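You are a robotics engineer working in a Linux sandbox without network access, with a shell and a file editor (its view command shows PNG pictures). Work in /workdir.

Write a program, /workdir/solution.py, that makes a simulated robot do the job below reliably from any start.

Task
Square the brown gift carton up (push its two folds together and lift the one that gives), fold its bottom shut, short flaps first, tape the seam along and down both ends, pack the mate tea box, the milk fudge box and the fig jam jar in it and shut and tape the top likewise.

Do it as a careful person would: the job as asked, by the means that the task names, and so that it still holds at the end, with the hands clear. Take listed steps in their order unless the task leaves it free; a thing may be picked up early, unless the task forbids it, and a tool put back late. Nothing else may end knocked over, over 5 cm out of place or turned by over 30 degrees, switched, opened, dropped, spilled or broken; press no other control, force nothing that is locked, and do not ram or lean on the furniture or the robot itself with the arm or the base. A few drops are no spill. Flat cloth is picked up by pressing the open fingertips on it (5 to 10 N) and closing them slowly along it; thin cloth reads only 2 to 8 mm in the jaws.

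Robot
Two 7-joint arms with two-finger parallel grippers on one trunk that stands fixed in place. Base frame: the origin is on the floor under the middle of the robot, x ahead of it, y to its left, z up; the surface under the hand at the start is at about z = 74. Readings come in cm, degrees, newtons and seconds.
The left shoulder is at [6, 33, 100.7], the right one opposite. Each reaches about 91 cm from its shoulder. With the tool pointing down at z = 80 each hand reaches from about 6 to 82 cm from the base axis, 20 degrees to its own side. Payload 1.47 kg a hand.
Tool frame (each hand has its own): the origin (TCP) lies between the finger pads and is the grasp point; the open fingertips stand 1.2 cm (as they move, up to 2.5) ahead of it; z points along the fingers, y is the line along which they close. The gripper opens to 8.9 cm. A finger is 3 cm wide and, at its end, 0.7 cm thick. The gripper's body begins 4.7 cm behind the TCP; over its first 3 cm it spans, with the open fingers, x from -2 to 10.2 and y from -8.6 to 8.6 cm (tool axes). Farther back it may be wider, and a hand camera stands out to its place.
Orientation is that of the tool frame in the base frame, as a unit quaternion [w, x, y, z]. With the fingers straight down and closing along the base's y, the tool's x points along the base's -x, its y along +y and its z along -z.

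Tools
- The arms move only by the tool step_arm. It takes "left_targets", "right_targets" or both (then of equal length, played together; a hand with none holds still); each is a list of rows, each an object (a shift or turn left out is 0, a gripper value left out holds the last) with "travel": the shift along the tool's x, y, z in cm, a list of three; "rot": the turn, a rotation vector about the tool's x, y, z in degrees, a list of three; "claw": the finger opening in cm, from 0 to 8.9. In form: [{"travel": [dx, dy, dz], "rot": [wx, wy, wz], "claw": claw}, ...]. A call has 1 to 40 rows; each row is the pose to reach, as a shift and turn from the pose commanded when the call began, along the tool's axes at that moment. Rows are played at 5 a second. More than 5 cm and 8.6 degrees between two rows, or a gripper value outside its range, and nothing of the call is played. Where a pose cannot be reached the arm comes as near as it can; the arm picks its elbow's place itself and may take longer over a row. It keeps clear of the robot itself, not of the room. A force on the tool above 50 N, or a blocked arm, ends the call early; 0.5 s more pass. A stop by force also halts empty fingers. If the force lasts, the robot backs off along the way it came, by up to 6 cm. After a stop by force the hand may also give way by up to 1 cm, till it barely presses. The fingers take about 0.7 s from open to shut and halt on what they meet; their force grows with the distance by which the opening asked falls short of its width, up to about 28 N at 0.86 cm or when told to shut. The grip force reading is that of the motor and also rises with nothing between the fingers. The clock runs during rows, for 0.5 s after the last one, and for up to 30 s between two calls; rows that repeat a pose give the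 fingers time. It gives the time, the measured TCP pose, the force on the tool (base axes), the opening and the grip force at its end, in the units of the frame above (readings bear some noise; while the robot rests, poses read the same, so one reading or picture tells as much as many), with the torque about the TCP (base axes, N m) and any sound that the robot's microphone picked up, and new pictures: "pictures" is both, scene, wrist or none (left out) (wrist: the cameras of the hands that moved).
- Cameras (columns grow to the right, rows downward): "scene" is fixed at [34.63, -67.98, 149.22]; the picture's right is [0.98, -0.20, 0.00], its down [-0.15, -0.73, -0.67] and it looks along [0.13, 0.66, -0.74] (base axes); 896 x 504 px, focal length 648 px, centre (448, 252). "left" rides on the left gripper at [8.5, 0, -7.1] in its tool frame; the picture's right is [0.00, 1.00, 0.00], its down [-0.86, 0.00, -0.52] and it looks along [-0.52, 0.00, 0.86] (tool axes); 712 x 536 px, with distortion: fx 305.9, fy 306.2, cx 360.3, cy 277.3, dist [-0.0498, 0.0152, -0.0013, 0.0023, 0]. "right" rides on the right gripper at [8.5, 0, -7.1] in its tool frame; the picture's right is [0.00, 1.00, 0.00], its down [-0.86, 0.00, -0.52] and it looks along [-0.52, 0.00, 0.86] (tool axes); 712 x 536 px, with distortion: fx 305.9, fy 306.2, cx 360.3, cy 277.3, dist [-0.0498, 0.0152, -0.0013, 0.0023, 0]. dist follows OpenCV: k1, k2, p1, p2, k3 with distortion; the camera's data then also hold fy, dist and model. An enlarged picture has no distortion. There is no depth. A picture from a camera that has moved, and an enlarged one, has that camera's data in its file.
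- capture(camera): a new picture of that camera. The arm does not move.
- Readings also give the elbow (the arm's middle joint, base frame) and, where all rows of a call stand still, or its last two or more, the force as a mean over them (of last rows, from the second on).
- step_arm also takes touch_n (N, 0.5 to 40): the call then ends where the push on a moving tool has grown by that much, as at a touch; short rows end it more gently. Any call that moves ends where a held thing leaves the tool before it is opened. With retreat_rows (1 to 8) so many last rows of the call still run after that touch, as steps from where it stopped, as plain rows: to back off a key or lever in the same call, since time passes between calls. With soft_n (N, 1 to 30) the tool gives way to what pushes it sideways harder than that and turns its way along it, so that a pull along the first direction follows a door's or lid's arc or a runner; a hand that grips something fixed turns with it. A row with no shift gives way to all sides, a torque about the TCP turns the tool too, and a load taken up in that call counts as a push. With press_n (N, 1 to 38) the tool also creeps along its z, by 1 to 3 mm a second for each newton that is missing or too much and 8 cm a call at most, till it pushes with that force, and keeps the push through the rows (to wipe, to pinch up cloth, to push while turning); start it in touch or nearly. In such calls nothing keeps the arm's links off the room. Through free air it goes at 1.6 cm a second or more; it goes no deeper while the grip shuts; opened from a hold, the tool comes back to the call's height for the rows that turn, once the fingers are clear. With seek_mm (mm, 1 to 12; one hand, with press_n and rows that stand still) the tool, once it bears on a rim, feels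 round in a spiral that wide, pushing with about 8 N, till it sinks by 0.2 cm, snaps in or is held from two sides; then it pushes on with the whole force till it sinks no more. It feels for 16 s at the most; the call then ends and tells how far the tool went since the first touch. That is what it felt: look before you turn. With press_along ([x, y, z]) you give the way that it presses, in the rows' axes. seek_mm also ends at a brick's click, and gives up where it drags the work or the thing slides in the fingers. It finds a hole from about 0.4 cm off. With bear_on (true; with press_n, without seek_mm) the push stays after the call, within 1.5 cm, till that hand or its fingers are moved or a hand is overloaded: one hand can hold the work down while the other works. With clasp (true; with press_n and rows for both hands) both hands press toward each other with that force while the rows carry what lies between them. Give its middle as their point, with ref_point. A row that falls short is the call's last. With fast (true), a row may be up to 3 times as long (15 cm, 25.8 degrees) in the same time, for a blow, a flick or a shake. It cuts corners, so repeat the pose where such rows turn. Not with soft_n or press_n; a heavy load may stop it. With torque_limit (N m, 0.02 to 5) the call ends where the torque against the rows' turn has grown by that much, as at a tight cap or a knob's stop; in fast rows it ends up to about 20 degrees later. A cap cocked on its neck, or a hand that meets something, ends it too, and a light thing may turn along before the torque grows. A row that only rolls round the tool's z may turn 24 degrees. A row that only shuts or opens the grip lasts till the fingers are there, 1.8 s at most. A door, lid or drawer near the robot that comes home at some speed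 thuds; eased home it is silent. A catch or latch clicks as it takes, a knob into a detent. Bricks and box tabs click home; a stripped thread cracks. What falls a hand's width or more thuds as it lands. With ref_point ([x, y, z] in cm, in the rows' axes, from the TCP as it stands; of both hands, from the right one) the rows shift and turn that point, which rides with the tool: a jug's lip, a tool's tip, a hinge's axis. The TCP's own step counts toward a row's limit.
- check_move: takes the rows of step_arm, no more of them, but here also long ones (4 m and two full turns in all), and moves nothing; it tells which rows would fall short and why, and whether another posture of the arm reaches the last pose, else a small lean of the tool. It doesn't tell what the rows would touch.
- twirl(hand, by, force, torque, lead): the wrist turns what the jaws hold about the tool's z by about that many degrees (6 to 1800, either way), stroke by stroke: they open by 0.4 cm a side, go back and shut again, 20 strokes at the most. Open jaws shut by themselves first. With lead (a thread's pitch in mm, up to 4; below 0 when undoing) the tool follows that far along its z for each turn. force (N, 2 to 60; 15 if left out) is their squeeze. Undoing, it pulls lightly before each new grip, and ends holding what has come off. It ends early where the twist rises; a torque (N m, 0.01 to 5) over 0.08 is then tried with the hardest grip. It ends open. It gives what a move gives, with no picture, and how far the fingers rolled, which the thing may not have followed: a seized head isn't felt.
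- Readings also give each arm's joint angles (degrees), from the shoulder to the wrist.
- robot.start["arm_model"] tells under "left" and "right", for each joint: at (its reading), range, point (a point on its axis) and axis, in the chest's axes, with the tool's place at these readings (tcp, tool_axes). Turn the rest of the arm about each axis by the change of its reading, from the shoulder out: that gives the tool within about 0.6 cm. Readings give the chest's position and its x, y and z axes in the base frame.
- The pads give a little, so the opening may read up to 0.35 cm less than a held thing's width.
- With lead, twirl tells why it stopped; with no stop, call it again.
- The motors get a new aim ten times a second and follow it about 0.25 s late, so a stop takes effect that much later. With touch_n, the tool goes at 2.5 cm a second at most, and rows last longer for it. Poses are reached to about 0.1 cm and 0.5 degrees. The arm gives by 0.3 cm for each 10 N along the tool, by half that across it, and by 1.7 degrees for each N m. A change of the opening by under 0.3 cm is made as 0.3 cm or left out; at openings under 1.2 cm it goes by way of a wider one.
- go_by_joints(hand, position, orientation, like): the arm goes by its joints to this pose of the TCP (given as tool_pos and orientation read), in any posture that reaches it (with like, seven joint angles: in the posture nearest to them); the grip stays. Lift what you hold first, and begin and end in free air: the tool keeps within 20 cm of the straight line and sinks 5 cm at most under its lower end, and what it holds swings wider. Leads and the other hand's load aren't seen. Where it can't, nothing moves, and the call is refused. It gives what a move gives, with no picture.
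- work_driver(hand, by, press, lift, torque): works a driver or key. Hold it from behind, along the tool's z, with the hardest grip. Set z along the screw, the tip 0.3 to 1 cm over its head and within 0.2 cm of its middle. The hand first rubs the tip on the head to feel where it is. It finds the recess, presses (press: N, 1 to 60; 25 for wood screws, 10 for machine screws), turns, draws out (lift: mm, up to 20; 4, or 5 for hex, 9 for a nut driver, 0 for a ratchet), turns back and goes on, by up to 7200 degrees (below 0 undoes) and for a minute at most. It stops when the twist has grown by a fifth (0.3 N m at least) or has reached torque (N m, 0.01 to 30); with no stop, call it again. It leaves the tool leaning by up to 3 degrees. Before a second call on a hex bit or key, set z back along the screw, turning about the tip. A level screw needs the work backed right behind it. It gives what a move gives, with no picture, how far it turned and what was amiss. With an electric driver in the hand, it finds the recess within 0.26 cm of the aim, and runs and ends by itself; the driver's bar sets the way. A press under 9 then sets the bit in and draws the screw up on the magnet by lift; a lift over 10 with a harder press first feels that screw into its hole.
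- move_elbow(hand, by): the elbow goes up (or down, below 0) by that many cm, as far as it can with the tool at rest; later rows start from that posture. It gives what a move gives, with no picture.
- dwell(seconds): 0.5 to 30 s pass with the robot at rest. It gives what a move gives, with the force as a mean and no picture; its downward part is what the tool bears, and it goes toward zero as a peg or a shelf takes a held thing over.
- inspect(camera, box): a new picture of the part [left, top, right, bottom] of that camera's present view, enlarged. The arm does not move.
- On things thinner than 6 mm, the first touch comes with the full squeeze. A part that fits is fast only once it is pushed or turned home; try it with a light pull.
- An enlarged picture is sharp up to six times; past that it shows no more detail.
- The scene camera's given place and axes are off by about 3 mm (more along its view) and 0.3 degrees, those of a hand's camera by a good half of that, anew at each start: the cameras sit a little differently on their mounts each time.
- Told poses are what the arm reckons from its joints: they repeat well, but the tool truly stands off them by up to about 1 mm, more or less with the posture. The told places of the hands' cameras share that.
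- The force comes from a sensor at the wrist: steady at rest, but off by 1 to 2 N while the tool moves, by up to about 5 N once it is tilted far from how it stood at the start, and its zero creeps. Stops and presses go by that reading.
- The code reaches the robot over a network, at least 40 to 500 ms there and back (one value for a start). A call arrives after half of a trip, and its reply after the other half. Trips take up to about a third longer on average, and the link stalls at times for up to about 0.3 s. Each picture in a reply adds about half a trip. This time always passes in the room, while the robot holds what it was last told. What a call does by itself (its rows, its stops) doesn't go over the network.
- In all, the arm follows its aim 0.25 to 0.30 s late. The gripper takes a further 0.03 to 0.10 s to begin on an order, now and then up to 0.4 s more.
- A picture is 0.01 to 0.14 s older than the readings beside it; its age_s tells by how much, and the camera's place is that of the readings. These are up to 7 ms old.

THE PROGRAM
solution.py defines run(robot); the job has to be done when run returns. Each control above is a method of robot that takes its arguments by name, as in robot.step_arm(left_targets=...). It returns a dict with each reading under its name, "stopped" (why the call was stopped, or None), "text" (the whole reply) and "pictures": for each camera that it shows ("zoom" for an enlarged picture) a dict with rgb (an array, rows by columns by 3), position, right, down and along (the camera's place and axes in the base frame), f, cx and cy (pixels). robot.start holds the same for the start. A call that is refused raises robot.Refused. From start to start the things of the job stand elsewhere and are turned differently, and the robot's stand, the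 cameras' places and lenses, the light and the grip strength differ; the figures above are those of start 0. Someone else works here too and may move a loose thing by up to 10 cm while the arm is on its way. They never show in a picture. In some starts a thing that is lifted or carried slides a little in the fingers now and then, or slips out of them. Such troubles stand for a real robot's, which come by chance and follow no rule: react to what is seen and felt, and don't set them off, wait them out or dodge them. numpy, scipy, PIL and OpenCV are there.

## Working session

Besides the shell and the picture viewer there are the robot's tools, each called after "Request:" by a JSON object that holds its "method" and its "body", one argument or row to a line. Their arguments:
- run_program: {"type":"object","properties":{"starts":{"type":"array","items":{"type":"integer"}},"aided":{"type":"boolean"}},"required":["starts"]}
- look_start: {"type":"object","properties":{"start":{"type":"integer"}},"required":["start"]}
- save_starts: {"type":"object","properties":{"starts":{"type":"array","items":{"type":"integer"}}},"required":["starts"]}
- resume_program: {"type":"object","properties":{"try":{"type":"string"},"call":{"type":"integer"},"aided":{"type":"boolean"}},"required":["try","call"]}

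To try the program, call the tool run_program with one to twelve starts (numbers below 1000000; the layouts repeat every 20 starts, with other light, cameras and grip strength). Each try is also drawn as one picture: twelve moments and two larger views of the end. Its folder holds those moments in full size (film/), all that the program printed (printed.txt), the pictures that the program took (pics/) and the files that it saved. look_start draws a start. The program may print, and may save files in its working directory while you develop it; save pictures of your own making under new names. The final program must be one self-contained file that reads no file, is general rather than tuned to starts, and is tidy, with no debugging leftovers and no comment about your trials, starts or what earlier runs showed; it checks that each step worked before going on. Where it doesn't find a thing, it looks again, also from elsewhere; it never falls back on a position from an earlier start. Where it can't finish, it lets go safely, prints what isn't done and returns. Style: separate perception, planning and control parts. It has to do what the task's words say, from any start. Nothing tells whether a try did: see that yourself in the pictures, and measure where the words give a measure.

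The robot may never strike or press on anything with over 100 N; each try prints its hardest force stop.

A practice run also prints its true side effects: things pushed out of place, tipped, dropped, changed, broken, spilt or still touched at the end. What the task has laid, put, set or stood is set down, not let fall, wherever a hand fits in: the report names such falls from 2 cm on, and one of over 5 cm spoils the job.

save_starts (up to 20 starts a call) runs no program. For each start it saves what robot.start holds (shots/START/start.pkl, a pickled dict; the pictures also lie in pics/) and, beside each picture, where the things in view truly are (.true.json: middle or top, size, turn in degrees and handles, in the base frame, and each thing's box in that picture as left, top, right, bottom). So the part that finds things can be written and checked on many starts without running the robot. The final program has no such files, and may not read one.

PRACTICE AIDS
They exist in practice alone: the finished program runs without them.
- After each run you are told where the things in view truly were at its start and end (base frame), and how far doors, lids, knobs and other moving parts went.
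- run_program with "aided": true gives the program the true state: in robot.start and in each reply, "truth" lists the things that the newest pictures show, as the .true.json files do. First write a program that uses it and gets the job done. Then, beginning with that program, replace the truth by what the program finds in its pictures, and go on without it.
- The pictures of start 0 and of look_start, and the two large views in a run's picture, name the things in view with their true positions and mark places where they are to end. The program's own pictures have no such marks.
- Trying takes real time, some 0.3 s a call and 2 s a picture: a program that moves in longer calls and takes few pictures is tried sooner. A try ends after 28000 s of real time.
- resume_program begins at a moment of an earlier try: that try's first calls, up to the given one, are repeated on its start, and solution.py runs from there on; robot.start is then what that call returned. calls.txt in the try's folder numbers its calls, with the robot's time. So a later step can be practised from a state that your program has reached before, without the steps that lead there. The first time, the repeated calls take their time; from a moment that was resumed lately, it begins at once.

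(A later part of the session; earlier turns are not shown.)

```bash
cd /workdir; sed -n 620,1180p solution.py
```

```text
def overhead_pose(x, y):
    return camera_pose(np.array([x - 14, y, TABLE + 46]), np.array([x + 4, y, TABLE]))


def gun_stations(site):
    """Poses of the right hand from which to look for the tape gun."""
    return [watch_pose(site, "right"), overhead_pose(42, -60), overhead_pose(56, -56), overhead_pose(42, -40)]


def good_stations(site, first):
    """Poses of the left hand from which to look for the goods, beginning with a given one."""
    stations = [overhead_pose(54, 14), overhead_pose(38, 22), peek_pose(64, 8), peek_pose(42, 8),
                peek_pose(site.x + 12, site.y)]
    return stations[first:] + stations[:first]


def choose_site(near, far, right, left):
    """As near the best site as the table's edge and the things around allow."""
    x = np.clip(max(min(max(SITE.x, near + 14), far - 17.5), near + 10.5), 37, 49.5)
    rightmost = np.interp(x, [46, 50], [-21, -19])
    return Spot(x, np.clip((right + left) / 2 + 2, rightmost, -15), SITE.yaw)


class Opening:
    """Fingertip poses that shear the flat carton open while its lower long wall stays down."""

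    def __init__(self, spot, angle, spare=0.0):
        self.along, self.R = spot.along, tool_axes(-Z, -spot.across)
        self.left, self.right = (spot.at(along, 0, tip_length(0) + 0.1) - self.drift(angle)
                                 for along in (12.9 + spare, -29.7 - spare))

    def poses(self, angle, squeeze, furthest=0):
        furthest = max(angle, furthest)
        return {"left": self.prop(furthest, squeeze), "right": self.lift(angle, squeeze, furthest)}

    def drift(self, angle):
        """The carton slides to the right as it opens, which makes room for the left hand."""
        return -0.7 * SHORT * (1 - cos(min(angle, 90))) * self.along

    def prop(self, angle, squeeze):
        """The left finger stays at the left fold, leans clear of the wall, and leaves past 90."""
        held = min(angle, 90)
        lean = np.clip(0.9 * (held - 40), 0, None)
        R = turn(np.cross(self.along, Z), -lean) @ self.R
        climb = np.interp(held, [45, 85], [0, 2])
        tip = self.left - tip_length(0) * Z + self.drift(angle)
        tip = tip + (0.7 * sin(lean) + climb) * Z
        tip = tip - (squeeze + 0.7 * (1 - cos(lean)) + climb * cos(held) / sin(held)) * self.along
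        tip = tip + np.clip(angle - 90, 0, 40) * (0.4 * self.along + 0.45 * Z)
        return Pose(tip - tip_length(0) * R[:, 2], R, 0)

    def lift(self, angle, squeeze, furthest):
        """The right finger carries the right fold along its arc."""
        sink = np.interp(angle, [2, 10, 80, 110], [0.6, 0.68, 0.7, 0.8]) if angle >= furthest else 0.5
        arc = (17 * (1 - cos(angle)) + squeeze) * self.along + (17 * sin(angle) - sink) * Z
        return Pose(self.right + self.drift(furthest) + arc, self.R, 0)


class Clasp(namedtuple("Clasp", "middle axis up half tilt gap clear")):
    """Both hands' fingertips on two opposite walls. The axis points to the left hand; raised
    by `clear`, the fingers are over the carton."""

    def poses(self, out):
        poses = {}
        for hand, side in SIDE.items():
            R = tool_axes(-side * self.axis * cos(self.tilt) - self.up * sin(self.tilt), self.up)
            touch = self.middle + side * (self.half + out) * self.axis
            poses[hand] = Pose(touch - R @ [1.5, 0, tip_length(self.gap)], R, self.gap)
        return poses

    def raised(self, height):
        return self._replace(middle=self.middle + height * Z)


# A quarter roll away from the robot: the heights of the walls' middle before and after it,
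# the clasped point (over that middle before and after it), the opening, the hands' first lean.
Roll = namedtuple("Roll", "before after over_before over_after gap lead")
STAND_UP = Roll(LYING, ON_FLAPS, 2.5, 0.0, OPEN, 45)
LAY_DOWN = Roll(ON_FLAPS, LYING, 1.0, 2.5, 4.0, 45)
SET_UPRIGHT = Roll(LYING, UPRIGHT, 3.5, 2.0, 4.0, 58)


def tube_middle(spot, angle, up):
    """The place midway between the lying carton's leaning end walls, at a height."""
    return Spot(*spot.at(-up * cos(angle) / sin(angle))[:2], spot.yaw)


def roll_clasp(roll, spot, angle):
    """The clasp on the end walls with the carton rolled by an angle, just on the table."""
    R = turn(spot.along, angle)
    height = roll.before * cos(angle) + roll.after * sin(angle)
    middle = spot.at(up=height) + R @ (roll.over_before * Z - roll.over_after * spot.across)
    up = turn(spot.along, angle - roll.lead) @ Z
    return Clasp(middle, spot.along, up, LONG / 2, 33, roll.gap, 13)


def top_clasp(spot, top, heading, width):
    """The clasp from above that carries the carton or turns it on the table."""
    return Clasp(spot.at(up=top - 2.5), turn(Z, heading) @ X, Z, width / 2, 63, 7.0, 6)


def side_clasp(spot, top):
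    """The clasp that carries the carton while its flaps stand up."""
    return Clasp(spot.at(up=top - 2.8), spot.along, Z, LONG / 2, 33, 7.0, 13)


def swivel_stroke(spot, site, top, by):
    """Clasps, on either pair of walls, that turn the shut carton by as much of an angle as they can."""
    least = np.interp(site.x, [38, 50], [70, 55])  # of the headings that both arms reach
    quarters = np.floor((spot.yaw - least + 5 * np.sign(by)) / 90)
    heading, width = spot.yaw - 90 * quarters, SHORT if quarters % 2 else LONG
    return [top_clasp(spot, top, heading, width)] + [
        top_clasp(site, top, h, width) for h in sweep(heading, np.clip(heading + by, least, least + 90), 7)]


def short_flap_pose(spot, top, hand, angle):
    """A fingertip on the outer face of that hand's short flap, folded in by an angle."""
    inward = -SIDE[hand] * spot.along
    lean = np.interp(angle, [0, 90], [55, 35])
    R = tool_axes(inward * sin(lean) - Z * cos(lean), inward)
    normal = Z * sin(angle) - inward * cos(angle)
    tip = [[x, y, z] for x in (-1.5, 1.5) for y, z in ((0, 2.5), (0, 1.5))] @ R.T
    clear = 0.2 - ((tip - 2.5 * R[:, 2]) @ normal).min()
    crease = spot.at(up=top - 0.4) - LONG / 2 * inward
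    point = crease + 6.3 * (inward * sin(angle) + Z * cos(angle)) + clear * normal
    return Pose(point - 2.5 * R[:, 2], R, 0)


def both_short_flaps_pose(spot, top):
    """The open right hand with a fingertip on each short flap, leaning off the near flap."""
    R = tool_axes(-Z * cos(25) - spot.across * sin(25), -spot.across)
    return Pose(spot.at(0, -1.5, top + 0.06) - tip_length(OPEN) * R[:, 2], R, OPEN)


def long_flap_pose(spot, top, hand, angle, press=0.45, radius=FLAP, back=0.0):
    """A fingertip on a long flap: the left hand's on the near one, the right's on the far one."""
    side = SIDE[hand]
    along, lean = (9.5, 35) if hand == "left" else (-5.0, 30)
    R = tool_axes(-Z * cos(lean) - side * spot.along * sin(lean), -spot.across)
    across = -side * (SHORT / 2 - radius * sin(angle) + back)
    return tip_at(spot.at(along, across, top + radius * cos(angle) + 0.18 * sin(angle) - press), R)


def seam_pose(spot, top, press):
    """The left fingertip on the seam's left end, where it holds both flaps and the carton."""
    return long_flap_pose(spot, top, "left", 90, press, back=-0.25)


GUN_HULL = np.vstack([disc(5.3, -2.9, 2.9), disc(1.3, -2.9, 2.9) + GUN_ROLLER,
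                      block((-18.8,), (-3.8, -1.6), (-1.6, 1.6))])


def gun_lying(spot, rest="flat"):
    return spot.pose().carrying(GUN_RESTS[rest])


def gun_on_seam(spot, along, up, lean):
    """The gun with its roller on the seam's line and its handle leaning left."""
    nose = -Z * cos(lean) - spot.along * sin(lean)
    blade = Z * sin(lean) - spot.along * cos(lean)
    G = np.column_stack([nose, blade, np.cross(nose, blade)])
    return Pose(spot.at(along, 0, up) - G @ GUN_ROLLER, G)


def gun_skimming(G, hold, place, gap=0.7):
    """The gun turned to G with the TCP over a place, and its lowest point just over the table."""
    hub = place - G @ hold.p
    return Pose(np.r_[hub[:2], TABLE + gap - (GUN_HULL @ G[2]).min()], G)


def gun_ferry(home, spot, top):
    """The gun's way to the carton. It stays just over the table till it hangs nose down."""
    start = gun_lying(home).carrying(GUN_HOLD).p
    end = np.array([np.clip(home.x - 5, 40, 60), spot.y - 37, 0])  # well away from the table's edge
    way = [gun_skimming(turn(Z, home.yaw * (1 - angle / 180)) @ turn(X - Z, -angle), GUN_HOLD,
                        start + (end - start) * min(1, angle / 72)) for angle in range(0, 181, 12)]
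    return way, [way[-1].moved((top - 2) * Z), gun_on_seam(spot, -18, top + 8, -25)]


def holding(hold, poses):
    """The TCP's poses for those of a thing that it holds."""
    return [pose.carrying(hold) for pose in poses]


def gun_bench(home, site):
    """A free place in easy reach, where the gun is turned round or over."""
    return Spot(np.clip(home.x - 5, 44, 55), site.y - 35, 10)


def gun_topples(spot, rest):
    """Ways of a fingertip that tip the gun onto its side plate, rising with the top of its roll."""
    gun = gun_lying(spot, rest)
    return [[Pose(gun.p + off * gun.R[:, 2] + up * Z, tool_axes(-Z, turn(Z, camera) @ spot.along), 0)
             for off, up in ((6.5, 6.2), (3.6, 6.2), (0.8, 7.5), (-3.5, 7.9))] for camera in (90, 180, 270)]


def gun_shifts(spot, rest, goal, bench):
    """Ways of the hand that take the lying gun from above, turn it clear of the carton and lay it down."""
    by = (goal.yaw - spot.yaw + 180) % 360 - 180
    turning = [Spot(min(bench.x, 50), bench.y, spot.yaw + by * k) for k in (0, 0.5, 1) if abs(by) > 25]
    along, left, up = (-8.7, -2.7, 3.5) if rest == "flat" else (-12, 2.7, 3.3)
    holds = [Pose(np.array([along, left, up]), tool_axes(X * sin(lean) - Z * cos(lean), camera))
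             for camera, lean in ((X, 0), (-X, 0), (X, 40), (-X, -30))]
    places = [place.pose().moved(Z) for place in [spot, *turning, goal]]
    return [holding(hold, [spot.pose(), *places, goal.pose()]) for hold in holds]


def gun_righting(spot):
    """The hand's way that takes the overturned gun and rolls it onto the rim of its roll."""
    hold = Pose(np.array([-12, -2.7, -1.0]), tool_axes(X + Z, X))
    grasp = gun_lying(spot, "upside down").carrying(hold)
    way = [gun_skimming(turn(Z, spot.yaw) @ turn(Y, 30 * min(1, 1.5 * k)) @ turn(X, 180 + 95 * k),
                        hold, grasp.p) for k in np.linspace(0, 1, 9)]
    return [grasp] + holding(hold, way)


def grasp_axes(heading, lean):
    """Fingers down, with the camera toward a heading and the wrist leaning that way."""
    toward = turn(Z, heading) @ X
    return tool_axes(-Z * cos(lean) - toward * sin(lean), toward)


# How each good is gripped (TCP height, lean), and its way in the carton: along, across,
# height of its foot, and the camera's heading from the seam's.
Stow = namedtuple("Stow", "grip lean way")
STOWS = {
    "tea box": Stow(3.1, 3, [(-4.2, -0.3, 13, 325), (-5.2, -0.2, 7, 325), (-5.6, -0.2, 2.6, 325)]),
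    "fudge box": Stow(3.0, 8, [(4.8, -0.2, 13, 205), (6.0, -0.1, 6.4, 205), (6.3, -0.1, 2.6, 205)]),
    "jam jar": Stow(3.5, 14, [(0.2, -2.6, 13, 315), (0.4, -3.0, 5.5, 315), (0.5, -4.2, 5.5, 293),
                              (0.6, -4.9, 5.5, 270), (0.6, -4.9, 2.6, 270)]),
}


def stow_path(name, spot):
    """Over the flaps the hand leans toward its shoulder, which lengthens its reach."""
    stow = STOWS[name]
    path = [Pose(spot.at(along, across, up + stow.grip), grasp_axes(spot.yaw + heading, stow.lean))
            for along, across, up, heading in stow.way]
    return [Pose(path[0].p + 8.5 * Z, turn(-X - Y, 9) @ path[0].R)] + path


def clearance(pose, gap, obstacles):
    """How far the hand stays from blocks given as spot, length, width and height."""
    hand = np.vstack(finger_pieces(pose, gap) + [pose.p + HAND_OUTLINE[3:4] @ pose.R.T,
                                                 pose.p - 5.4 * pose.R[:, 0] - 8 * pose.R[:, 2]])
    gaps = [3.0]
    for spot, length, width, height in obstacles:
        offset = hand - spot.at()
        gaps.append(np.max([np.abs(offset @ spot.along) - length / 2,
                            np.abs(offset @ spot.across) - width / 2, offset[:, 2] - height], 0).min())
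    return min(gaps)


def good_grasp(name, good, heading):
    stow = STOWS[name]
    return Pose(good.at(up=stow.grip), grasp_axes(heading, stow.lean))


def good_ferry(chain, name, good, heading, spot, turning):
    """From a good's place up, and round in one sense or the other, to over the carton."""
    stow, entry = STOWS[name], stow_path(name, spot)[0]
    grasp = good_grasp(name, good, heading)
    high = chain.aloft(grasp, entry.p[2] - TABLE + 1)
    by = turning * ((turning * (spot.yaw + stow.way[0][3] - heading)) % 360)
    middle = chain.aloft(Pose((high.p + entry.p) / 2, turn(Z, by) @ grasp.R), 0).p
    round_about = [Pose(high.p + (middle - high.p) * k, turn(Z, by * k) @ grasp.R) for k in (1 / 3, 2 / 3, 1)]
    return [grasp.moved(8 * Z), high] + round_about + [entry]


def regrasp(name, good, spot):
    """The grasp on a good that has fallen into the carton, and the way that lifts it out."""
    heading = spot.yaw + STOWS[name].way[-1][3]
    if name != "jam jar":
        heading += (good.yaw - heading + 90) % 180 - 90
    grasp = good_grasp(name, good, heading).moved(FLOOR * Z)
    return grasp, [grasp.moved(20 * Z), stow_path(name, spot)[0]]


def plan_pick(chain, now, name, good, spot, obstacles):
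    """Headings of the camera and senses of turning for a good's way, the best first."""
    plans = []
    for heading in range(0, 360, 30) if name == "jam jar" else (good.yaw, good.yaw + 180):
        grasp = good_grasp(name, good, heading)
        room = clearance(grasp, GOODS[name][1] + 2.6, obstacles)
        for turning in (1, -1):
            path = [chain.aloft(grasp, 39), grasp] + good_ferry(chain, name, good, heading, spot, turning)
            postures = chain.postures(path + stow_path(name, spot)[1:], now, seeds=25)
            if postures:
                plans.append((postures[0][0] + 25 * min(room, 1.5), heading - good.yaw, turning))
    return [plan[1:] for plan in sorted(plans, reverse=True)]


# ======================================================================================
# Control
# ======================================================================================
class Rig:
    """Both arms: keeps the commanded poses and plays poses as rows."""

    def __init__(self, robot):
        self.robot, self.reply = robot, robot.start
        self.chains = {hand: Chain(robot.start, hand) for hand in HANDS}
        self.aim = {hand: self.pose(hand) for hand in HANDS}

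    def pose(self, hand):
        w, x, y, z = self.reply[hand + "_orientation"]
        return Pose(np.array(self.reply[hand + "_tool_pos"], float),
                    Rotation.from_quat([x, y, z, w]).as_matrix())

    def force(self, hand):
        return np.array(self.reply[hand + "_contact_force"], float)

    def gap(self, hand):
        return self.reply[hand + "_finger_gap"]

    def joints(self, hand):
        return np.radians(self.reply[hand + "_joint angles"])

    def settle(self, *hands):
        """In free air the commanded pose is the measured one."""
        for hand in hands:
            self.aim[hand] = self.pose(hand)

    def move(self, step=4.0, twist=8.0, hold=0, touch=None, **paths):
        """Play a pose or a list of poses for each hand. Tells whether a touch ended it."""
        paths = {hand: path if isinstance(path, list) else [path] for hand, path in paths.items()}
        rows = {hand: [self.aim[hand]] for hand in paths}
        for index in range(max(map(len, paths.values()))):
            goals = {hand: path[min(index, len(path) - 1)] for hand, path in paths.items()}
            count = max(steps_needed(rows[hand][-1], goals[hand], step, twist) for hand in paths)
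            for hand in paths:
                rows[hand] += between(rows[hand][-1], goals[hand], count)
        rows = {hand: poses[1:] + poses[-1:] * hold for hand, poses in rows.items()}
        for first in range(0, max(map(len, rows.values())), 40):
            if self._play({hand: poses[first:first + 40] for hand, poses in rows.items()}, touch):
                return True
        return False

    def _play(self, rows, touch):
        order = {hand + "_targets": self._rows(hand, poses) for hand, poses in rows.items()}
        if touch:
            order["touch_n"] = touch
        self.reply = self.robot.step_arm(**order)
        stopped = self.reply["stopped"]
        if stopped:
            self.settle(*HANDS)
            if touch and "as much as was asked" in stopped:
                return True
            raise Trouble("a move was stopped: " + stopped)
        self.aim.update({hand: poses[-1] for hand, poses in rows.items()})
        for hand in rows:
            give = np.linalg.norm(self.force(hand))
            if steps_needed(self.aim[hand], self.pose(hand), 1.5 + 0.12 * give, 5 + 0.4 * give) > 1:
                self.settle(*rows)
                raise FellShort("a hand fell short of its pose")
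        return False

    def _rows(self, hand, poses):
        """Poses as rows from the commanded one, with turns that run on past half a turn."""
        aim, rows, last = self.aim[hand], [], np.zeros(3)
        for pose in poses:
            rot = Rotation.from_matrix(aim.R.T @ pose.R).as_rotvec(degrees=True)
            if np.linalg.norm(rot - last) > 180 and np.linalg.norm(rot) > 20:
                rot = rot - 360 * unit(rot)
            rows.append({"travel": (aim.R.T @ (pose.p - aim.p)).tolist(), "rot": rot.tolist()})
            if pose.claw is not None:
                rows[-1]["claw"] = float(pose.claw)
            last = rot
        return rows

    def shift(self, by, *hands, **options):
        return self.move(**{hand: self.aim[hand].moved(by) for hand in hands}, **options)

    def grip(self, hand, claw):
        self.move(hold=3, **{hand: self.aim[hand].opened(claw)})

    def bear_down(self, hand, force):
        """Press straight down, and keep pressing while the other hand works."""
        self.reply = self.robot.step_arm(**{hand + "_targets": [{"travel": [0, 0, 0]}] * 10},
                                         press_n=force, press_along=(-self.aim[hand].R[2]).tolist(),
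                                         bear_on=True)
        self.settle(hand)

    def wait(self, seconds):
        self.reply = self.robot.dwell(seconds=seconds)

    def swing(self, hand, path):
        """Go to a path's first pose in a posture that can follow the path, high over the table."""
        chain = self.chains[hand]
        with suppress(FellShort):
            self.move(**{hand: chain.aloft(self.aim[hand], 39)})
        entry = chain.aloft(path[0], 39)
        x, y, z, w = Rotation.from_matrix(entry.R).as_quat()
        tried = []
        for _ in range(4):
            options = [q for _, q in chain.postures([entry] + path, self.joints(hand))
                       if all(np.abs(q - other).max() > 0.4 for other in tried)]
            if not options:
                break
            tried.append(options[0])
            try:
                self.reply = self.robot.go_by_joints(
                    hand=hand, position=entry.p.tolist(), orientation=[w, x, y, z],
                    like=np.degrees(options[0]).tolist())
            except self.robot.Refused:
                continue
            self.settle(hand)
            if self.reply["stopped"]:
                raise Trouble("a swing was stopped: " + self.reply["stopped"])
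            if self.can_follow(hand, path):
                self.move(**{hand: path[0]})
                return
        if not self.can_follow(hand, [entry] + path):
            raise Trouble(f"the {hand} arm cannot reach what it has to")
        self.move(**{hand: [entry, path[0]]})

    def easiest(self, hand, paths):
        """The one of some paths that suits the arm best."""
        chain = self.chains[hand]
        return max(paths, key=lambda path: max([-999] + [
            score for score, _ in chain.postures([chain.aloft(path[0], 39)] + path, self.joints(hand), 60)]))

    def can_follow(self, hand, path):
        rows = self._rows(hand, [pose.opened(None) for pose in path])
        reply = self.robot.check_move(**{hand + "_targets": rows})
        return "every row is in reach" in reply["text"]

    def rise(self, height, *hands):
        """Straight up to a height over the table."""
        lifts = {hand: self.aim[hand].moved(Z * max(0, TABLE + height - self.aim[hand].p[2]))
                 for hand in hands}
        self.move(**lifts)
        self.settle(*hands)

    def post(self, **poses):
        """Send hands to poses high over the table, unless they are there."""
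        for hand, pose in poses.items():
            if steps_needed(self.aim[hand], pose, 0.5, 2) > 1 or self.gap(hand) < OPEN - 0.5:
                self.swing(hand, [pose])
                self.move(hold=2, **{hand: pose})

    def views(self, *hands):
        """New pictures from those hands' cameras."""
        views = []
        for hand in hands:
            other = HANDS[hand == "left"]
            picture = self.robot.capture(camera=hand)["pictures"][hand]
            joints = self.chains[other].forward(self.joints(other)[None])[2][0]
            views.append(View(picture, finger_pieces(self.pose(hand), self.gap(hand)),
                              arm_balls(self.pose(other), joints)))
        return views

    def squeeze(self, poses, axis, out, least, force):
        """Bring both hands in from poses(out) till they press with a force: out and force."""
        zero = self.force("left") - self.force("right")
        pressed = 0.0
        while pressed < force:
            out -= np.clip(0.035 * (force + 3 - pressed), 0.12, 0.45)
            if out < least:
                raise Trouble("nothing is between the hands")
            self.move(step=0.25, hold=1, **poses(out))
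            pressed = (self.force("left") - self.force("right") - zero) @ axis / 2
        return out, pressed


# ======================================================================================
# The job: single acts of the hands
# ======================================================================================
class Hands:
    """What the hands do at places that they are given."""

    def __init__(self, rig):
        self.rig = rig
        self.site = SITE
        self.covered_end = None  # the height of the end whose short flaps a long flap has come over
        self.holding_seam = False
        self.first_seat = None
        self.gun_taken = False  # till it is seen to be back in its place

    def withdraw(self, *hands):
        """Feel the way up and out from wherever a step broke off."""
        rig = self.rig
        rig.settle(*hands)
        for hand in hands:
            for way in (Z - 0.6 * rig.aim[hand].R[:, 2], Z, Z + SIDE[hand] * Y):
                try:
                    if rig.aim[hand].p[2] < TABLE + 30 and not rig.shift(5 * unit(way), hand, touch=12):
                        rig.shift((TABLE + 30.5 - rig.aim[hand].p[2]) * Z, hand, touch=12)
                except Trouble:
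                    continue
        rig.settle(*hands)

    # ---- squaring up ----------------------------------------------------------------
    def reach_folds(self, spot, angle):
        opening = Opening(spot, angle)
        preview = [opening.poses(angle, -1.3)] + [opening.poses(a, 0) for a in sweep(angle, 130, 22)]
        for hand, path in per_hand(preview).items():
            self.rig.swing(hand, [path[0].moved(13 * Z)] + path)

    def straddle(self, spot, angle):
        """Put a fingertip down beside each fold, off its middle if need be; tells on which line."""
        rig = self.rig
        for across in (0, -2.5, 2.5):
            line = Spot(*spot.at(0, across)[:2], spot.yaw)
            apart = Opening(line, angle).poses(angle, -1.3)
            rig.move(**{hand: pose.moved(6 * Z) for hand, pose in apart.items()})
            rig.move(step=0.5, touch=8, **apart)
            if max(rig.aim[hand].p[2] - apart[hand].p[2] for hand in HANDS) < 0.25:
                return line
            rig.shift(4 * Z, *HANDS)
        raise Trouble("a finger came down on something")

    def square_up(self, spot, angle, force):
        """Push the folds together and lift the right one well past square, for it springs back."""
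        rig, spot = self.rig, self.straddle(spot, angle)
        opening = Opening(spot, angle)
        give = 0.3
        if angle < 15:
            out, pressed = rig.squeeze(lambda out: opening.poses(angle, -out), spot.along, 1.3, -3.0, force)
            give = 0.045 * pressed
            opening = Opening(spot, angle, out + give)

        def shear(start, end, **options):
            moments = [opening.poses(a, np.interp(max(a, start), [20, 35, 60], [give, 0.25, 0.1]), start)
                       for a in [start, *sweep(start, end, 4)]]
            rig.move(hold=2, **per_hand(moments), **options)

        risen = max(angle, 30)
        shear(angle, risen, step=2)
        if (rig.force("left") - rig.force("right")) @ spot.along / 2 > force:
            shear(risen, angle, step=2)
            self.unclasp(spot.along)
            raise Trouble("it rises without opening")
        shear(risen, 124, step=2)
        shear(124, 130, step=0.3, touch=10)
        rig.wait(8)
        shear(130, 65, step=2)
        rig.shift(3 * Z - 3 * spot.along, "right")
        rig.rise(26, *HANDS)

    # ---- turning the carton over and round -------------------------------------------
    def take(self, clasp, force):
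        """Close both hands on the carton from 3 cm off; tells how far in they had to go."""
        self.rig.move(**clasp.poses(3))
        self.rig.settle(*HANDS)
        self.rig.move(step=0.6, hold=1, **clasp.poses(1.0))
        return self.rig.squeeze(clasp.poses, clasp.axis, 1.0, -2.0, force)[0]

    def set_down(self, clasp, out):
        """Lower the clasped carton till the table bears it, and draw the hands off."""
        rig = self.rig
        rig.move(step=1, hold=1, **clasp.raised(0.7).poses(out))
        if not rig.move(step=0.12, touch=3, **clasp.raised(-1.5).poses(out)):
            raise Trouble("the carton did not meet the table")
        self.unclasp(clasp.axis)

    def unclasp(self, axis):
        rig = self.rig
        for distance, step in ((1.0, 0.3), (2.5, 1.5)):
            rig.move(step=step, **{hand: rig.aim[hand].moved(side * distance * axis)
```

```bash
cd /workdir; sed -n 1180,1773p solution.py | cut -c1-170 | head -330
```

```text
            rig.move(step=step, **{hand: rig.aim[hand].moved(side * distance * axis)
                                   for hand, side in SIDE.items()})
        rig.settle(*HANDS)

    def carry(self, clasps, force=8.5, lift=0.8):
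        """Take the carton by the first clasp, lead it through the rest, and set it down."""
        rig, first, last = self.rig, clasps[0], clasps[-1]
        preview = per_hand([first.raised(first.clear).poses(4), first.poses(3)]
                           + [clasp.poses(0) for clasp in clasps[::2] + [last]]
                           + [last.poses(3.5), last.raised(last.clear).poses(3.5)])
        for hand in HANDS:
            rig.swing(hand, preview[hand])
        try:
            out = self.take(first, force)
            rig.move(step=2, twist=7, **per_hand([clasp.raised(lift).poses(out) for clasp in clasps]))
            self.set_down(last, out)
        except Trouble:
            rig.shift(-lift * Z, *HANDS, step=0.2, touch=3)
            self.unclasp(unit(rig.aim["left"].p - rig.aim["right"].p))
            raise
        rig.shift(last.clear * Z, *HANDS)

    def roll(self, roll, spot):
        """Give the carton a quarter roll, and set it down at the site."""
        self.carry([roll_clasp(roll, spot, 0)] + [roll_clasp(roll, self.site, a) for a in sweep(0, 90, 7)],
                   force=7, lift=1.5)
        self.rig.move(**{hand: self.rig.aim[hand].moved(9 * Z + 3 * side * Y) for hand, side in SIDE.items()})

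    # ---- shutting an end --------------------------------------------------------------
    def fold_short_flaps(self, spot, top):
        """Fold both well past level and hold them, so that they stay nearly shut."""
        rig = self.rig
        paths = {hand: [short_flap_pose(spot, top, hand, angle) for angle in sweep(-33, 120, 8)]
                 for hand in HANDS}
        for hand, path in paths.items():
            rig.swing(hand, [path[0].moved(10 * Z)] + path[::4])
        rig.move(**{hand: path[0] for hand, path in paths.items()})
        if rig.move(hold=2, touch=14, **paths):
            raise Trouble("a short flap does not fold")
        rig.wait(5)
        rig.move(**{hand: path[-2:-9:-1] for hand, path in paths.items()})
        rig.move(**{hand: rig.aim[hand].moved(10 * Z + 5 * side * spot.along)
                    for hand, side in SIDE.items()})

    def fold_long_flaps(self, spot, top):
        """Fold both by pressing on their edges; the left hand ends up holding the seam."""
        rig, upright = self.rig, self.covered_end != top

        def arc(hand, start, end, **options):
            return [long_flap_pose(spot, top, hand, a, **options) for a in sweep(start, end, 6)]

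        def near(angle, press):
            return long_flap_pose(spot, top, "left", angle, press)

        def far(press):
            return long_flap_pose(spot, top, "right", 0, press)

        def fold(**path):
            if rig.move(hold=2, touch=22, **path):
                raise Trouble("a long flap does not fold")

        shorts = both_short_flaps_pose(spot, top)
        rig.swing("left", [near(0, -6).moved(4 * spot.along)] + arc("left", 0, 90)[::3])
        rig.swing("right", [shorts.moved(13 * Z), shorts, far(-5)] + arc("right", 0, 90)[::3])
        rig.move(left=near(0, -1))
        if upright:
            rig.move(right=shorts.moved(5 * Z))
            fold(right=shorts, step=1)
        rig.move(left=near(0, 0.45), step=0.3, hold=2)
        fold(left=arc("left", 0, 42))
        self.covered_end = top
        if upright:
            rig.move(right=[shorts.moved(2 * Z + spot.across), shorts.moved(12 * Z + 3 * spot.across)],
                     step=1.5)
        fold(left=arc("left", 42, 90))
        rig.wait(2)
        face = {"radius": 7.2, "back": 1.5}
        rig.move(left=arc("left", 90, 45) + [near(45, -0.6)] + [
            long_flap_pose(spot, top, "left", 45, press, **face) for press in (-1.5, 0)])
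        fold(left=arc("left", 45, 90, **face))
        rig.move(right=[far(-5), far(-1)])
        rig.move(right=far(0.45), step=0.3, hold=2)
        fold(right=arc("right", 0, 90))
        rig.move(left=[rig.aim["left"].moved(2 * Z), seam_pose(spot, top, -1.5),
                       seam_pose(spot, top, 0.45)], step=0.7)
        self.bear_on_seam(top)
        rig.shift(3 * Z, "right", step=1.5)
        rig.shift(14 * Z - 14 * spot.along, "right")

    def hold_seam(self, spot, top):
        rig = self.rig
        rig.swing("left", [seam_pose(spot, top, -12), seam_pose(spot, top, 0)])
        rig.move(left=seam_pose(spot, top, -1.5))
        rig.move(left=seam_pose(spot, top, 0.2), step=0.4)
        self.bear_on_seam(top)

    def bear_on_seam(self, top):
        self.rig.bear_down("left", 11)
        self.holding_seam = True
        if abs(self.rig.aim["left"].p[2] - seam_pose(self.site, top, 0).p[2]) > 0.9:
            self.let_seam_go(top)
            raise Trouble("the flaps do not lie level under the finger")

    def let_seam_go(self, top):
        if self.holding_seam:
            self.holding_seam = False
            self.rig.shift(2 * Z, "left", step=0.5)
            self.rig.rise(top + 10, "left")

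    # ---- taping -----------------------------------------------------------------------
    def reach_gun(self, home, spot, top):
        grasp = gun_lying(home).carrying(GUN_HOLD)
        raising, over = gun_ferry(home, spot, top)
        work = [gun_on_seam(spot, along, top + up, lean)
                for along, up, lean in ((-16, -5, -25), (-12, 1, -25), (5, 1, 0))]
        there = raising[::3] + over
        self.rig.swing("right", [grasp.moved(11 * Z).opened(6.5), grasp]
                       + holding(GUN_HOLD, there + work + there[::-1]))

    def tape_half(self, home, spot, top):
        """Take the gun, tape half a seam, and lay the gun back."""
        rig, grasp = self.rig, gun_lying(home).carrying(GUN_HOLD)
        raising, over = gun_ferry(home, spot, top)
        rig.move(right=grasp.moved(6 * Z))
        if rig.move(right=grasp, step=1, touch=8):
            raise Trouble("the fingers came down on the tape gun")
        with ExitStack() as way_back:
            way_back.callback(self.put_down, "right", GUN_WIDTH, 6.5)
            rig.grip("right", 0)
            self.first_seat = np.zeros(3)
            self.first_seat, self.gun_taken = self.firm_seat(1.5, 6), True
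            way_back.callback(self.level_gun, raising)
            if self.lead_gun(raising, GUN_HOLD, touch=10):
                raise Trouble("the tape gun scrapes the table")
            way_back.callback(self.lower_gun, raising[-1], over)
            self.lead_gun(over, GUN_HOLD)
            self.roll_tape(spot, top, slid(GUN_HOLD, self.firm_seat(3, 12)))

    def seat(self):
        """The gun's slide since it was gripped; None where it has slid too far to be seen."""
        if not self.gripping("right", GUN_WIDTH):
            raise Trouble("the tape gun has slipped from the hand")
        seat = gun_seat(self.rig.views("right"), self.rig.pose("right"))
        return None if seat is None else seat - self.first_seat

    def firm_seat(self, along, angle):
        seat, pried = self.seat(), self.rig.gap("right") > GUN_WIDTH + 0.7
        if seat is None or pried or (np.abs(seat) > [along, 1.2, angle]).any():
            raise Trouble("the tape gun lies askew in the fingers")
        return seat

    def lead_gun(self, way, hold, touch=None):
        return self.rig.move(right=holding(hold, way), step=2.5, twist=6, hold=1, touch=touch)

    def lower_gun(self, hanging, over):
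        """From the carton down to just over the table, which a gun that has slid far feels for."""
        rig = self.rig
        rig.shift(2 * Z - 2 * Y, "right")
        seat = self.seat()
        self.lead_gun(over[::-1], slid(GUN_HOLD, [11, 0, 0] if seat is None else seat))
        seat = self.seat()
        if seat is not None:
            self.lead_gun([hanging], slid(GUN_HOLD, seat))
        elif rig.move(right=hanging.carrying(GUN_HOLD), step=0.4, touch=4):
            rig.shift(1.5 * Z, "right")

    def level_gun(self, raising):
        """Turn the gun back along the way that raised it, from where on that way it is."""
        poses = holding(GUN_HOLD, raising)
        for spare in (0, 1.5, 3, 4.5):
            seat, now = self.seat(), self.rig.aim["right"]
            turned = np.argmin([steps_needed(pose, now, 99, 1) for pose in poses])
            if seat is None:
                seat = [np.clip(now.p[2] - poses[turned].p[2], 0, 11), 0, 0]
            way = [gun.moved(spare * Z) for gun in raising[turned::-1]]
            if not self.lead_gun(way, slid(GUN_HOLD, seat), touch=10):
                return
            self.rig.shift(1.5 * Z, "right")

    def put_down(self, hand, width, claw):
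        """Lower what a hand holds till it is borne, and only then let go."""
        rig = self.rig
        with suppress(Trouble):
            if self.gripping(hand, width) and not rig.shift(-3 * Z, hand, step=0.15, touch=4):
                rig.shift((TABLE + 2 - rig.aim[hand].p[2]) * Z, hand, step=0.4, touch=4)
        rig.grip(hand, claw)
        rig.settle(hand)
        rig.shift(7 * unit(Z - rig.aim[hand].R[:, 2]), hand, step=2)

    def choose(self, paths, gap):
        """Of the right hand's paths that begin clear of the carton, the one that suits the arm best."""
        carton = [(self.site, LONG + 2, SHORT + 2, BOTTOM_UP)]
        clear = [path for path in paths if clearance(path[0], gap, carton) > 0]
        return self.rig.easiest("right", clear or paths)

    def topple_gun(self, spot, rest):
        path = self.choose(gun_topples(spot, rest), 0)
        self.rig.swing("right", [path[0].moved(10 * Z)] + path)
        if self.rig.move(right=path, step=1, touch=10):
            raise Trouble("the tape gun does not tip over")
        self.rig.shift(10 * Z, "right")

    def relay_gun(self, paths):
        """Grip the gun at a path's first pose, lead it along, and set it down at the last."""
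        rig, path = self.rig, self.choose(paths, 6.2)
        rig.swing("right", [path[0].moved(12 * Z).opened(6.2)] + path + [path[-1].moved(8 * Z)])
        if rig.move(right=path[0], step=1, touch=8):
            raise Trouble("the fingers came down on the tape gun")
        try:
            rig.grip("right", 0)
            self.expect_held("right", GUN_WIDTH, "tape gun")
            self.gun_taken = True
            rig.move(right=path[1:-1] + [path[-1].moved(Z)], step=2.5, twist=6, hold=1)
        finally:
            self.put_down("right", GUN_WIDTH, 6.2)

    def gripping(self, hand, width):
        return self.rig.gap(hand) > width - 0.42

    def expect_held(self, hand, width, name):
        if not self.gripping(hand, width) or self.rig.gap(hand) > width + 0.7:
            raise Trouble(f"the {name} is not in the hand")

    def roll_tape(self, spot, top, hold):
        """Tape up the right end wall and along the seam to past its middle."""
        rig = self.rig
        wall, lean, sag = -(LONG + BOARD) / 2, -25, np.zeros(3)

        def roller(along, up, lean=lean):
            return gun_on_seam(spot, along, top + up, lean).carrying(hold).moved(-sag)

        def find(goal, normal):
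            """Feel for a surface; tells where the roller's axis is as it just touches."""
            rig.move(right=rig.aim["right"], hold=1)
            zero = rig.force("right")
            if not rig.move(right=goal, step=0.15, touch=2.5):
                raise Trouble("the roller did not meet the carton")
            gun = rig.pose("right").carrying(hold.inverse())
            axis = gun.p + gun.R @ GUN_ROLLER - spot.at(up=top)
            sag[:] += 0.7 * (axis @ spot.across) * spot.across
            return axis @ normal, zero

        def run(path, normal, step):
            """Roll on; tells how hard the roller then presses."""
            caught = rig.move(right=path, step=step, twist=2, hold=1, touch=15)
            pushed = (rig.force("right") - zero) @ normal
            if caught or pushed > 15 or abs(rig.gap("right") - GUN_WIDTH) > 0.5:
                raise Trouble("the roller does not run freely")
            return pushed

        rig.move(right=[roller(wall + 2.5, 6), roller(wall + 2.5, 2.8)])
        level, _ = find(roller(wall + 2.5, -0.5), Z)
        rig.shift(3 * Z, "right")
        rig.settle("right")
        rig.move(right=[roller(wall - 4, 4), roller(wall - 4, -5.2), roller(wall - 2.6, -5.2)])
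        face, zero = find(roller(wall + 0.5, -5.2), spot.along)
        rig.shift(-2 * spot.along, "right")
        rig.settle("right")
        press = 1.2
        for up in (-5.2, -5.2, -3.0, -0.6):
            pushed = run(roller(face + press, up), -spot.along, 0.35)
            press += np.clip((6.5 - pushed) / 8, -0.3, 0.3)
        edge, sink = face + 1.35, 0.7
        run([roller(edge - 0.9 * cos(a), level * sin(a)) for a in (20, 45, 70, 90)]
            + [roller(edge + 0.7, level - 0.1)], Z, 0.3)
        for along in np.r_[edge + 1.2, np.arange(edge + 1.4, 5, 2.0)]:
            pushed = run(roller(along, level - sink, np.interp(along, [edge + 2, 2], [lean, 0])), Z, 0.5)
            sink += np.clip((8 - pushed) / 22, -0.25, 0.25)
        rig.shift(3 * Z, "right", step=1)
        rig.settle("right")

    # ---- packing ----------------------------------------------------------------------
    def reach_good(self, grasp, ferry, stow):
        self.rig.swing("left", [ferry[0].opened(OPEN), grasp] + ferry + stow)

    def pack(self, name, grasp, ferry, stow, spare):
        """Take a good, carry it over the carton and stow it; or else lay it back."""
        rig, (_, width, thickness) = self.rig, GOODS[name]
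        rig.move(left=ferry[0].opened(width + spare), hold=1)
        if rig.move(left=grasp, step=1, touch=5):
            raise Trouble("the fingers came down on the " + name)
        rig.grip("left", width - 0.6)
        if not self.gripping("left", width) and thickness < width:  # it may lie on its side
            width = thickness
            rig.grip("left", width - 0.6)
        way = [grasp.moved(2 * Z)]
        try:
            for leg in (ferry[:1], ferry[1:]):
                self.expect_held("left", width, name)
                rig.move(left=leg, step=3, twist=7, hold=1)
                way += leg
            self.expect_held("left", width, name)
            self.stow(stow, width)
        except Trouble:
            if self.gripping("left", width):
                with suppress(Trouble):
                    rig.move(left=way[::-1], step=2.5, twist=6, hold=1)
                self.put_down("left", width, width + spare)
            raise

    def stow(self, path, width):
        """Feel the way into the carton with the held good, set it down, and come out the same way."""
        rig, passed = self.rig, path[:1]
        try:
            for pose in path[1:]:
                if rig.move(left=pose, step=1.5, twist=5, touch=7):
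                    raise Trouble("the way into the carton is blocked")
                passed.append(pose)
            rig.move(left=path[-1].moved(-3 * Z), step=0.15, touch=3)
            rig.shift(0.1 * Z, "left")
            rig.grip("left", width + 0.9)
            rig.settle("left")
            passed = [pose.moved(Z * max(0, path[-1].p[2] + 3.8 - pose.p[2])) for pose in passed]
        finally:
            rig.move(left=passed[::-1], step=2, twist=6)


# ======================================================================================
# The job: its steps, each with a look before and a check after
# ======================================================================================
class Job:
    def __init__(self, robot):
        self.rig = Rig(robot)
        self.hands = Hands(self.rig)
        self.table_edge = None
        self.gun_home = None
        self.seen = []  # the views in which a thing was last found
        self.retries = 0  # of the present step

    @property
```

```bash
cd /workdir; sed -n 1510,1773p solution.py
```

```text
    def site(self):
        return self.hands.site

    def steps(self):
        def seal(end, top):
            return [(f"shut the {end} and tape one half", self.shut_and_tape, top),
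                    ("see the tape gun back in its place", self.find_gun),
                    (f"turn it round and tape the {end}'s other half", self.tape_other_half, top),
                    ("see the tape gun back in its place", self.find_gun)]

        return ([("square the carton up", self.square_up), ("stand it bottom up", self.stand_up)]
                + seal("bottom", BOTTOM_UP)
                + [("lay it on its side", self.lay_down), ("set it upright", self.set_upright)]
                + [("pack the " + name, self.pack, name) for name in GOODS]
                + seal("top", TOP_UP))

    def run(self):
        steps = self.steps()
        while steps and self.attempt(*steps[0]):
            steps.pop(0)
        try:
            self.hands.let_seam_go(BOTTOM_UP)
            self.watch()
        except (Trouble, self.rig.robot.Refused) as trouble:
            print("The hands could not be parked:", trouble)
        print("Not done: " + "; ".join(step[0] for step in steps) if steps else "The job is done.")

    def attempt(self, title, step, *arguments):
        """Run a step till it ends without trouble, five times at most."""
        for retries in range(5):
            self.retries = retries
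            try:
                step(*arguments)
                return True
            except (Trouble, self.rig.robot.Refused) as trouble:
                print(f"Trying to {title}: {trouble}")
                self.hands.withdraw(*HANDS[self.hands.holding_seam:])
        return False

    # ---- looking ----------------------------------------------------------------------
    def watch(self, nearer=0):
        """Park the free hands where they see the carton; tells which they are."""
        free = HANDS[self.hands.holding_seam:]
        self.rig.post(**{hand: watch_pose(self.site, hand, nearer) for hand in free})
        return free

    def find_carton(self, *locators):
        """Look for the carton in several states: the index of the best fit, and what it found."""
        for nearer, enough in ((0, GOOD_MATCH), (9, GOOD_MATCH), (-6, GOOD_MATCH), (0, FAIR_MATCH)):
            self.seen = self.rig.views(*self.watch(nearer))
            results = [locate(self.seen) for locate in locators]
            index = int(np.argmax([score for _, score in results]))
            if results[index][1] >= enough:
                self.watch()
                return index, results[index][0]
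        raise Trouble("the carton is not seen as it should be")

    def as_tube(self, angle):
        return lambda views: locate_tube(views, self.site, angle)

    def as_open(self, top):
        return lambda views: locate_open(views, self.site, top)

    def as_shape(self, shape):
        def locate(views):
            spot, score = locate_carton(views, shape, self.site)
            return seam_left(spot), score
        return locate

    def find(self, shapes, hand, yaws, allowed, stations, sure):
        """Look for a thing from one station after the other: which of its shapes shows, and where."""
        best = GOOD_MATCH, None, None, None
        for station in stations:
            self.rig.post(**{hand: station})
            views = self.rig.views(hand)
            for key, shape in shapes.items():
                spot, score = search(views, shape, yaws, allowed)
                best = max(best, (score, key, spot, views), key=lambda one: one[0])
                if score > sure:
                    self.seen = views
                    return key, spot
        _, key, spot, self.seen = best
        if not key:
            raise Trouble(f"the {shape.name} is not found")
        return key, spot

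    def confirm(self, shape, spot, *hands):
        """A last look from close by, as the thing may have been moved meanwhile."""
        again, score = refine(self.rig.views(*hands), shape, spot, (14, 6, 3.5))
        if score < FAINT_MATCH or again.distance(spot) > 2:
            raise Trouble(f"the {shape.name} is no longer where it was")
        return again

    def off_site(self, spot):
        return spot.distance(self.site) > 2.5 or abs(spot.yaw - self.site.yaw) > 6

    def find_open(self, top):
        """The carton with its flaps up, brought back to the site if it has left it."""
        _, spot = self.find_carton(self.as_open(top))
        if self.off_site(spot):
            self.hands.carry([side_clasp(spot, top), side_clasp(self.site, top)])
            _, spot = self.find_carton(self.as_open(top))
        return spot

    # ---- squaring up and turning over ---------------------------------------------------
    def square_up(self):
        states = [self.as_tube(angle) for angle in ((2, 40, 88) if self.retries else (2,))]
        _, (spot, angle) = self.find_carton(*states)
        if self.table_edge is None:
            room = free_room(self.seen, spot)
            self.hands.site, self.table_edge = choose_site(*room), room[0]
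        if angle < 78:
            angle = angle if angle > 8 else 2
            self.hands.reach_folds(spot, angle)
            if self.retries < 3:
                self.confirm(tube(angle), spot, *HANDS)
            self.hands.square_up(spot, angle, 22 + 3 * self.retries)
            _, (spot, angle) = self.find_carton(self.as_tube(88), self.as_tube(2))
        if not 78 <= angle < 102:
            raise Trouble("it has not stayed square")

    def stand_up(self):
        states = self.as_tube(88), self.as_open(BOTTOM_UP)
        stands, found = self.find_carton(*states)
        if not stands and self.off_site(found[0]):
            places = tube_middle(*found, 15), self.site
            self.hands.carry([top_clasp(place, 2 * LYING, place.yaw, LONG) for place in places])
            stands, found = self.find_carton(*states)
        if not stands:
            self.hands.roll(STAND_UP, tube_middle(*found, 11))
            if not self.find_carton(*states)[0]:
                raise Trouble("it does not stand")

    def quarter_roll(self, roll, before, after):
        states = self.as_shape(before), self.as_shape(after)
        rolled, spot = self.find_carton(*states)
        if not rolled:
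            self.hands.roll(roll, spot)
            if not self.find_carton(*states)[0]:
                raise Trouble("it has not gone over")

    def lay_down(self):
        self.quarter_roll(LAY_DOWN, standing(BOTTOM_UP), ON_ITS_SIDE)

    def set_upright(self):
        self.quarter_roll(SET_UPRIGHT, ON_ITS_SIDE, standing(TOP_UP, (0, 0)))

    # ---- sealing an end -----------------------------------------------------------------
    def shut_and_tape(self, top):
        if not self.hands.holding_seam:
            spot = self.find_open(top)
            if self.hands.covered_end != top:
                self.hands.fold_short_flaps(spot, top)
            self.hands.fold_long_flaps(spot, top)
        self.tape(top)

    def tape_other_half(self, top):
        if not self.hands.holding_seam:
            self.hands.hold_seam(self.turn_round(top), top)
        self.tape(top)

    def tape(self, top):
        """With the left hand on the seam: tape its right half, unless that is taped."""
        spot, taped = self.look_at_tape(top)
        if not taped:
            home = self.find_gun()
            self.hands.reach_gun(home, spot, top)
            self.hands.tape_half(self.confirm(gun_shape("flat"), home, "right"), spot, top)
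            if not self.look_at_tape(top)[1]:
                raise Trouble("the tape has gaps")
        self.hands.let_seam_go(top)

    def look_at_tape(self, top):
        """The shut carton, and whether its right half is taped. Glare may hide tape from one place."""
        _, spot = self.find_carton(self.as_shape(standing(top)))
        cover = tape_cover(self.seen, spot, top)[:10]
        if cover[:3].all() and not cover.all():
            cover |= tape_cover(self.rig.views(*self.watch(9)), spot, top)[:10]
        return spot, cover.all()

    def find_gun(self):
        """The gun lying flat. If it has slipped from the hand, it is first set right and laid home."""
        shapes, hands = {rest: gun_shape(rest) for rest in GUN_RESTS}, self.hands
        allowed, stations = on_table(-90, -15), gun_stations(self.site)
        for _ in range(8):
            rest, spot = self.find(shapes, "right", range(0, 360, 10), allowed, stations, SURE_MATCH)
            if not hands.gun_taken and (self.gun_home is None or spot.distance(self.gun_home) > 3.5):
                self.gun_home = spot  # as first seen, or where someone else has put it
            bench = gun_bench(self.gun_home, self.site)
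            goal = bench if rest == "upside down" else self.gun_home
            if rest not in ("flat", "upside down"):
                hands.topple_gun(spot, rest)
            elif spot.distance(goal) > 2.8 or abs((spot.yaw - goal.yaw + 180) % 360 - 180) > 15:
                hands.relay_gun(gun_shifts(spot, rest, goal, bench))
            elif rest != "flat":
                hands.relay_gun([gun_righting(spot)])
            else:
                hands.gun_taken = False
                return Spot(spot.x, spot.y, (spot.yaw + 180) % 360 - 180)
        raise Trouble("the tape gun does not come to lie flat")

    def turn_round(self, top):
        """Turn the carton till the taped half of its seam lies on the left."""
        for _ in range(6):
            _, spot = self.find_carton(self.as_shape(standing(top)))
            seam = tape_cover(self.seen, spot, top)[3:]
            if not seam.any():
                raise Trouble("no tape is seen on the seam")
            by = self.site.yaw - spot.yaw + 180 * (seam[:4].sum() > seam[-4:].sum())
            if abs(by) < 90 and not self.off_site(spot):
                return spot
            self.hands.carry(swivel_stroke(spot, self.site, top, by))
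        raise Trouble("it has not come round")

    # ---- packing ------------------------------------------------------------------------
    def look_inside(self, left=2):
        """The upright carton as seen from above, and the goods in it."""
        for _ in range(2):
            self.rig.post(left=peek_pose(self.site.x, self.site.y + left))
            views = self.rig.views("left")
            spot, score = refine(views, standing(TOP_UP, (0, 0)), self.site, (12, 6, 2.5))
            if score >= FAIR_MATCH and not self.off_site(spot):
                return spot, locate_inside(views[0], spot)
            self.find_open(TOP_UP)
        raise Trouble("the inside of the carton is not seen")

    def pack(self, name):
        spot, inside = self.look_inside()
        stow = stow_path(name, spot)
        if not self.retries or name not in inside:
            self.hands.pack(name, *self.approach_good(name, spot), stow, 2.6)
        elif self.retries < 3:  # it has slipped from the hand and fallen in: set it down in its own place
            grasp, ferry = regrasp(name, inside[name], spot)
            self.hands.reach_good(grasp, ferry, stow)
            self.hands.pack(name, grasp, ferry, stow, 1.4)
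        if not any(name in self.look_inside(left)[1] for left in (2, -2, 6)):
            raise Trouble("it is not seen in the carton")

    def approach_good(self, name, spot):
        """Find a good on the table and bring the left hand over it: its grasp and its way on."""
        chain, beside = self.rig.chains["left"], beside_carton(spot, self.table_edge)
        stations = good_stations(self.site, self.retries)
        _, good = self.find({name: LOOKS[name]}, "left", headings(name), beside, stations, CLEAN_MATCH)
        obstacles = [(spot, LONG, SHORT, TOP_UP + FLAP)]
        for other in list(GOODS)[list(GOODS).index(name) + 1:]:
            place, score = search(self.seen, LOOKS[other], headings(other), beside)
            if score >= GOOD_MATCH:
                obstacles.append((place, *GOODS[other]))
        plans = plan_pick(chain, self.rig.joints("left"), name, good, spot, obstacles)
        if not plans:
            raise Trouble("it is out of reach")
        offset, turning = plans[self.retries // 2 % len(plans)]

        def way(good):
            heading = good.yaw + offset
            return good_grasp(name, good, heading), good_ferry(chain, name, good, heading, spot, turning)

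        self.hands.reach_good(*way(good), stow_path(name, spot))
        close = self.confirm(LOOKS[name], good, "left")
        return way(Spot(close.x, close.y, good.yaw) if name == "jam jar" else close)


def run(robot):
    Job(robot).run()
```

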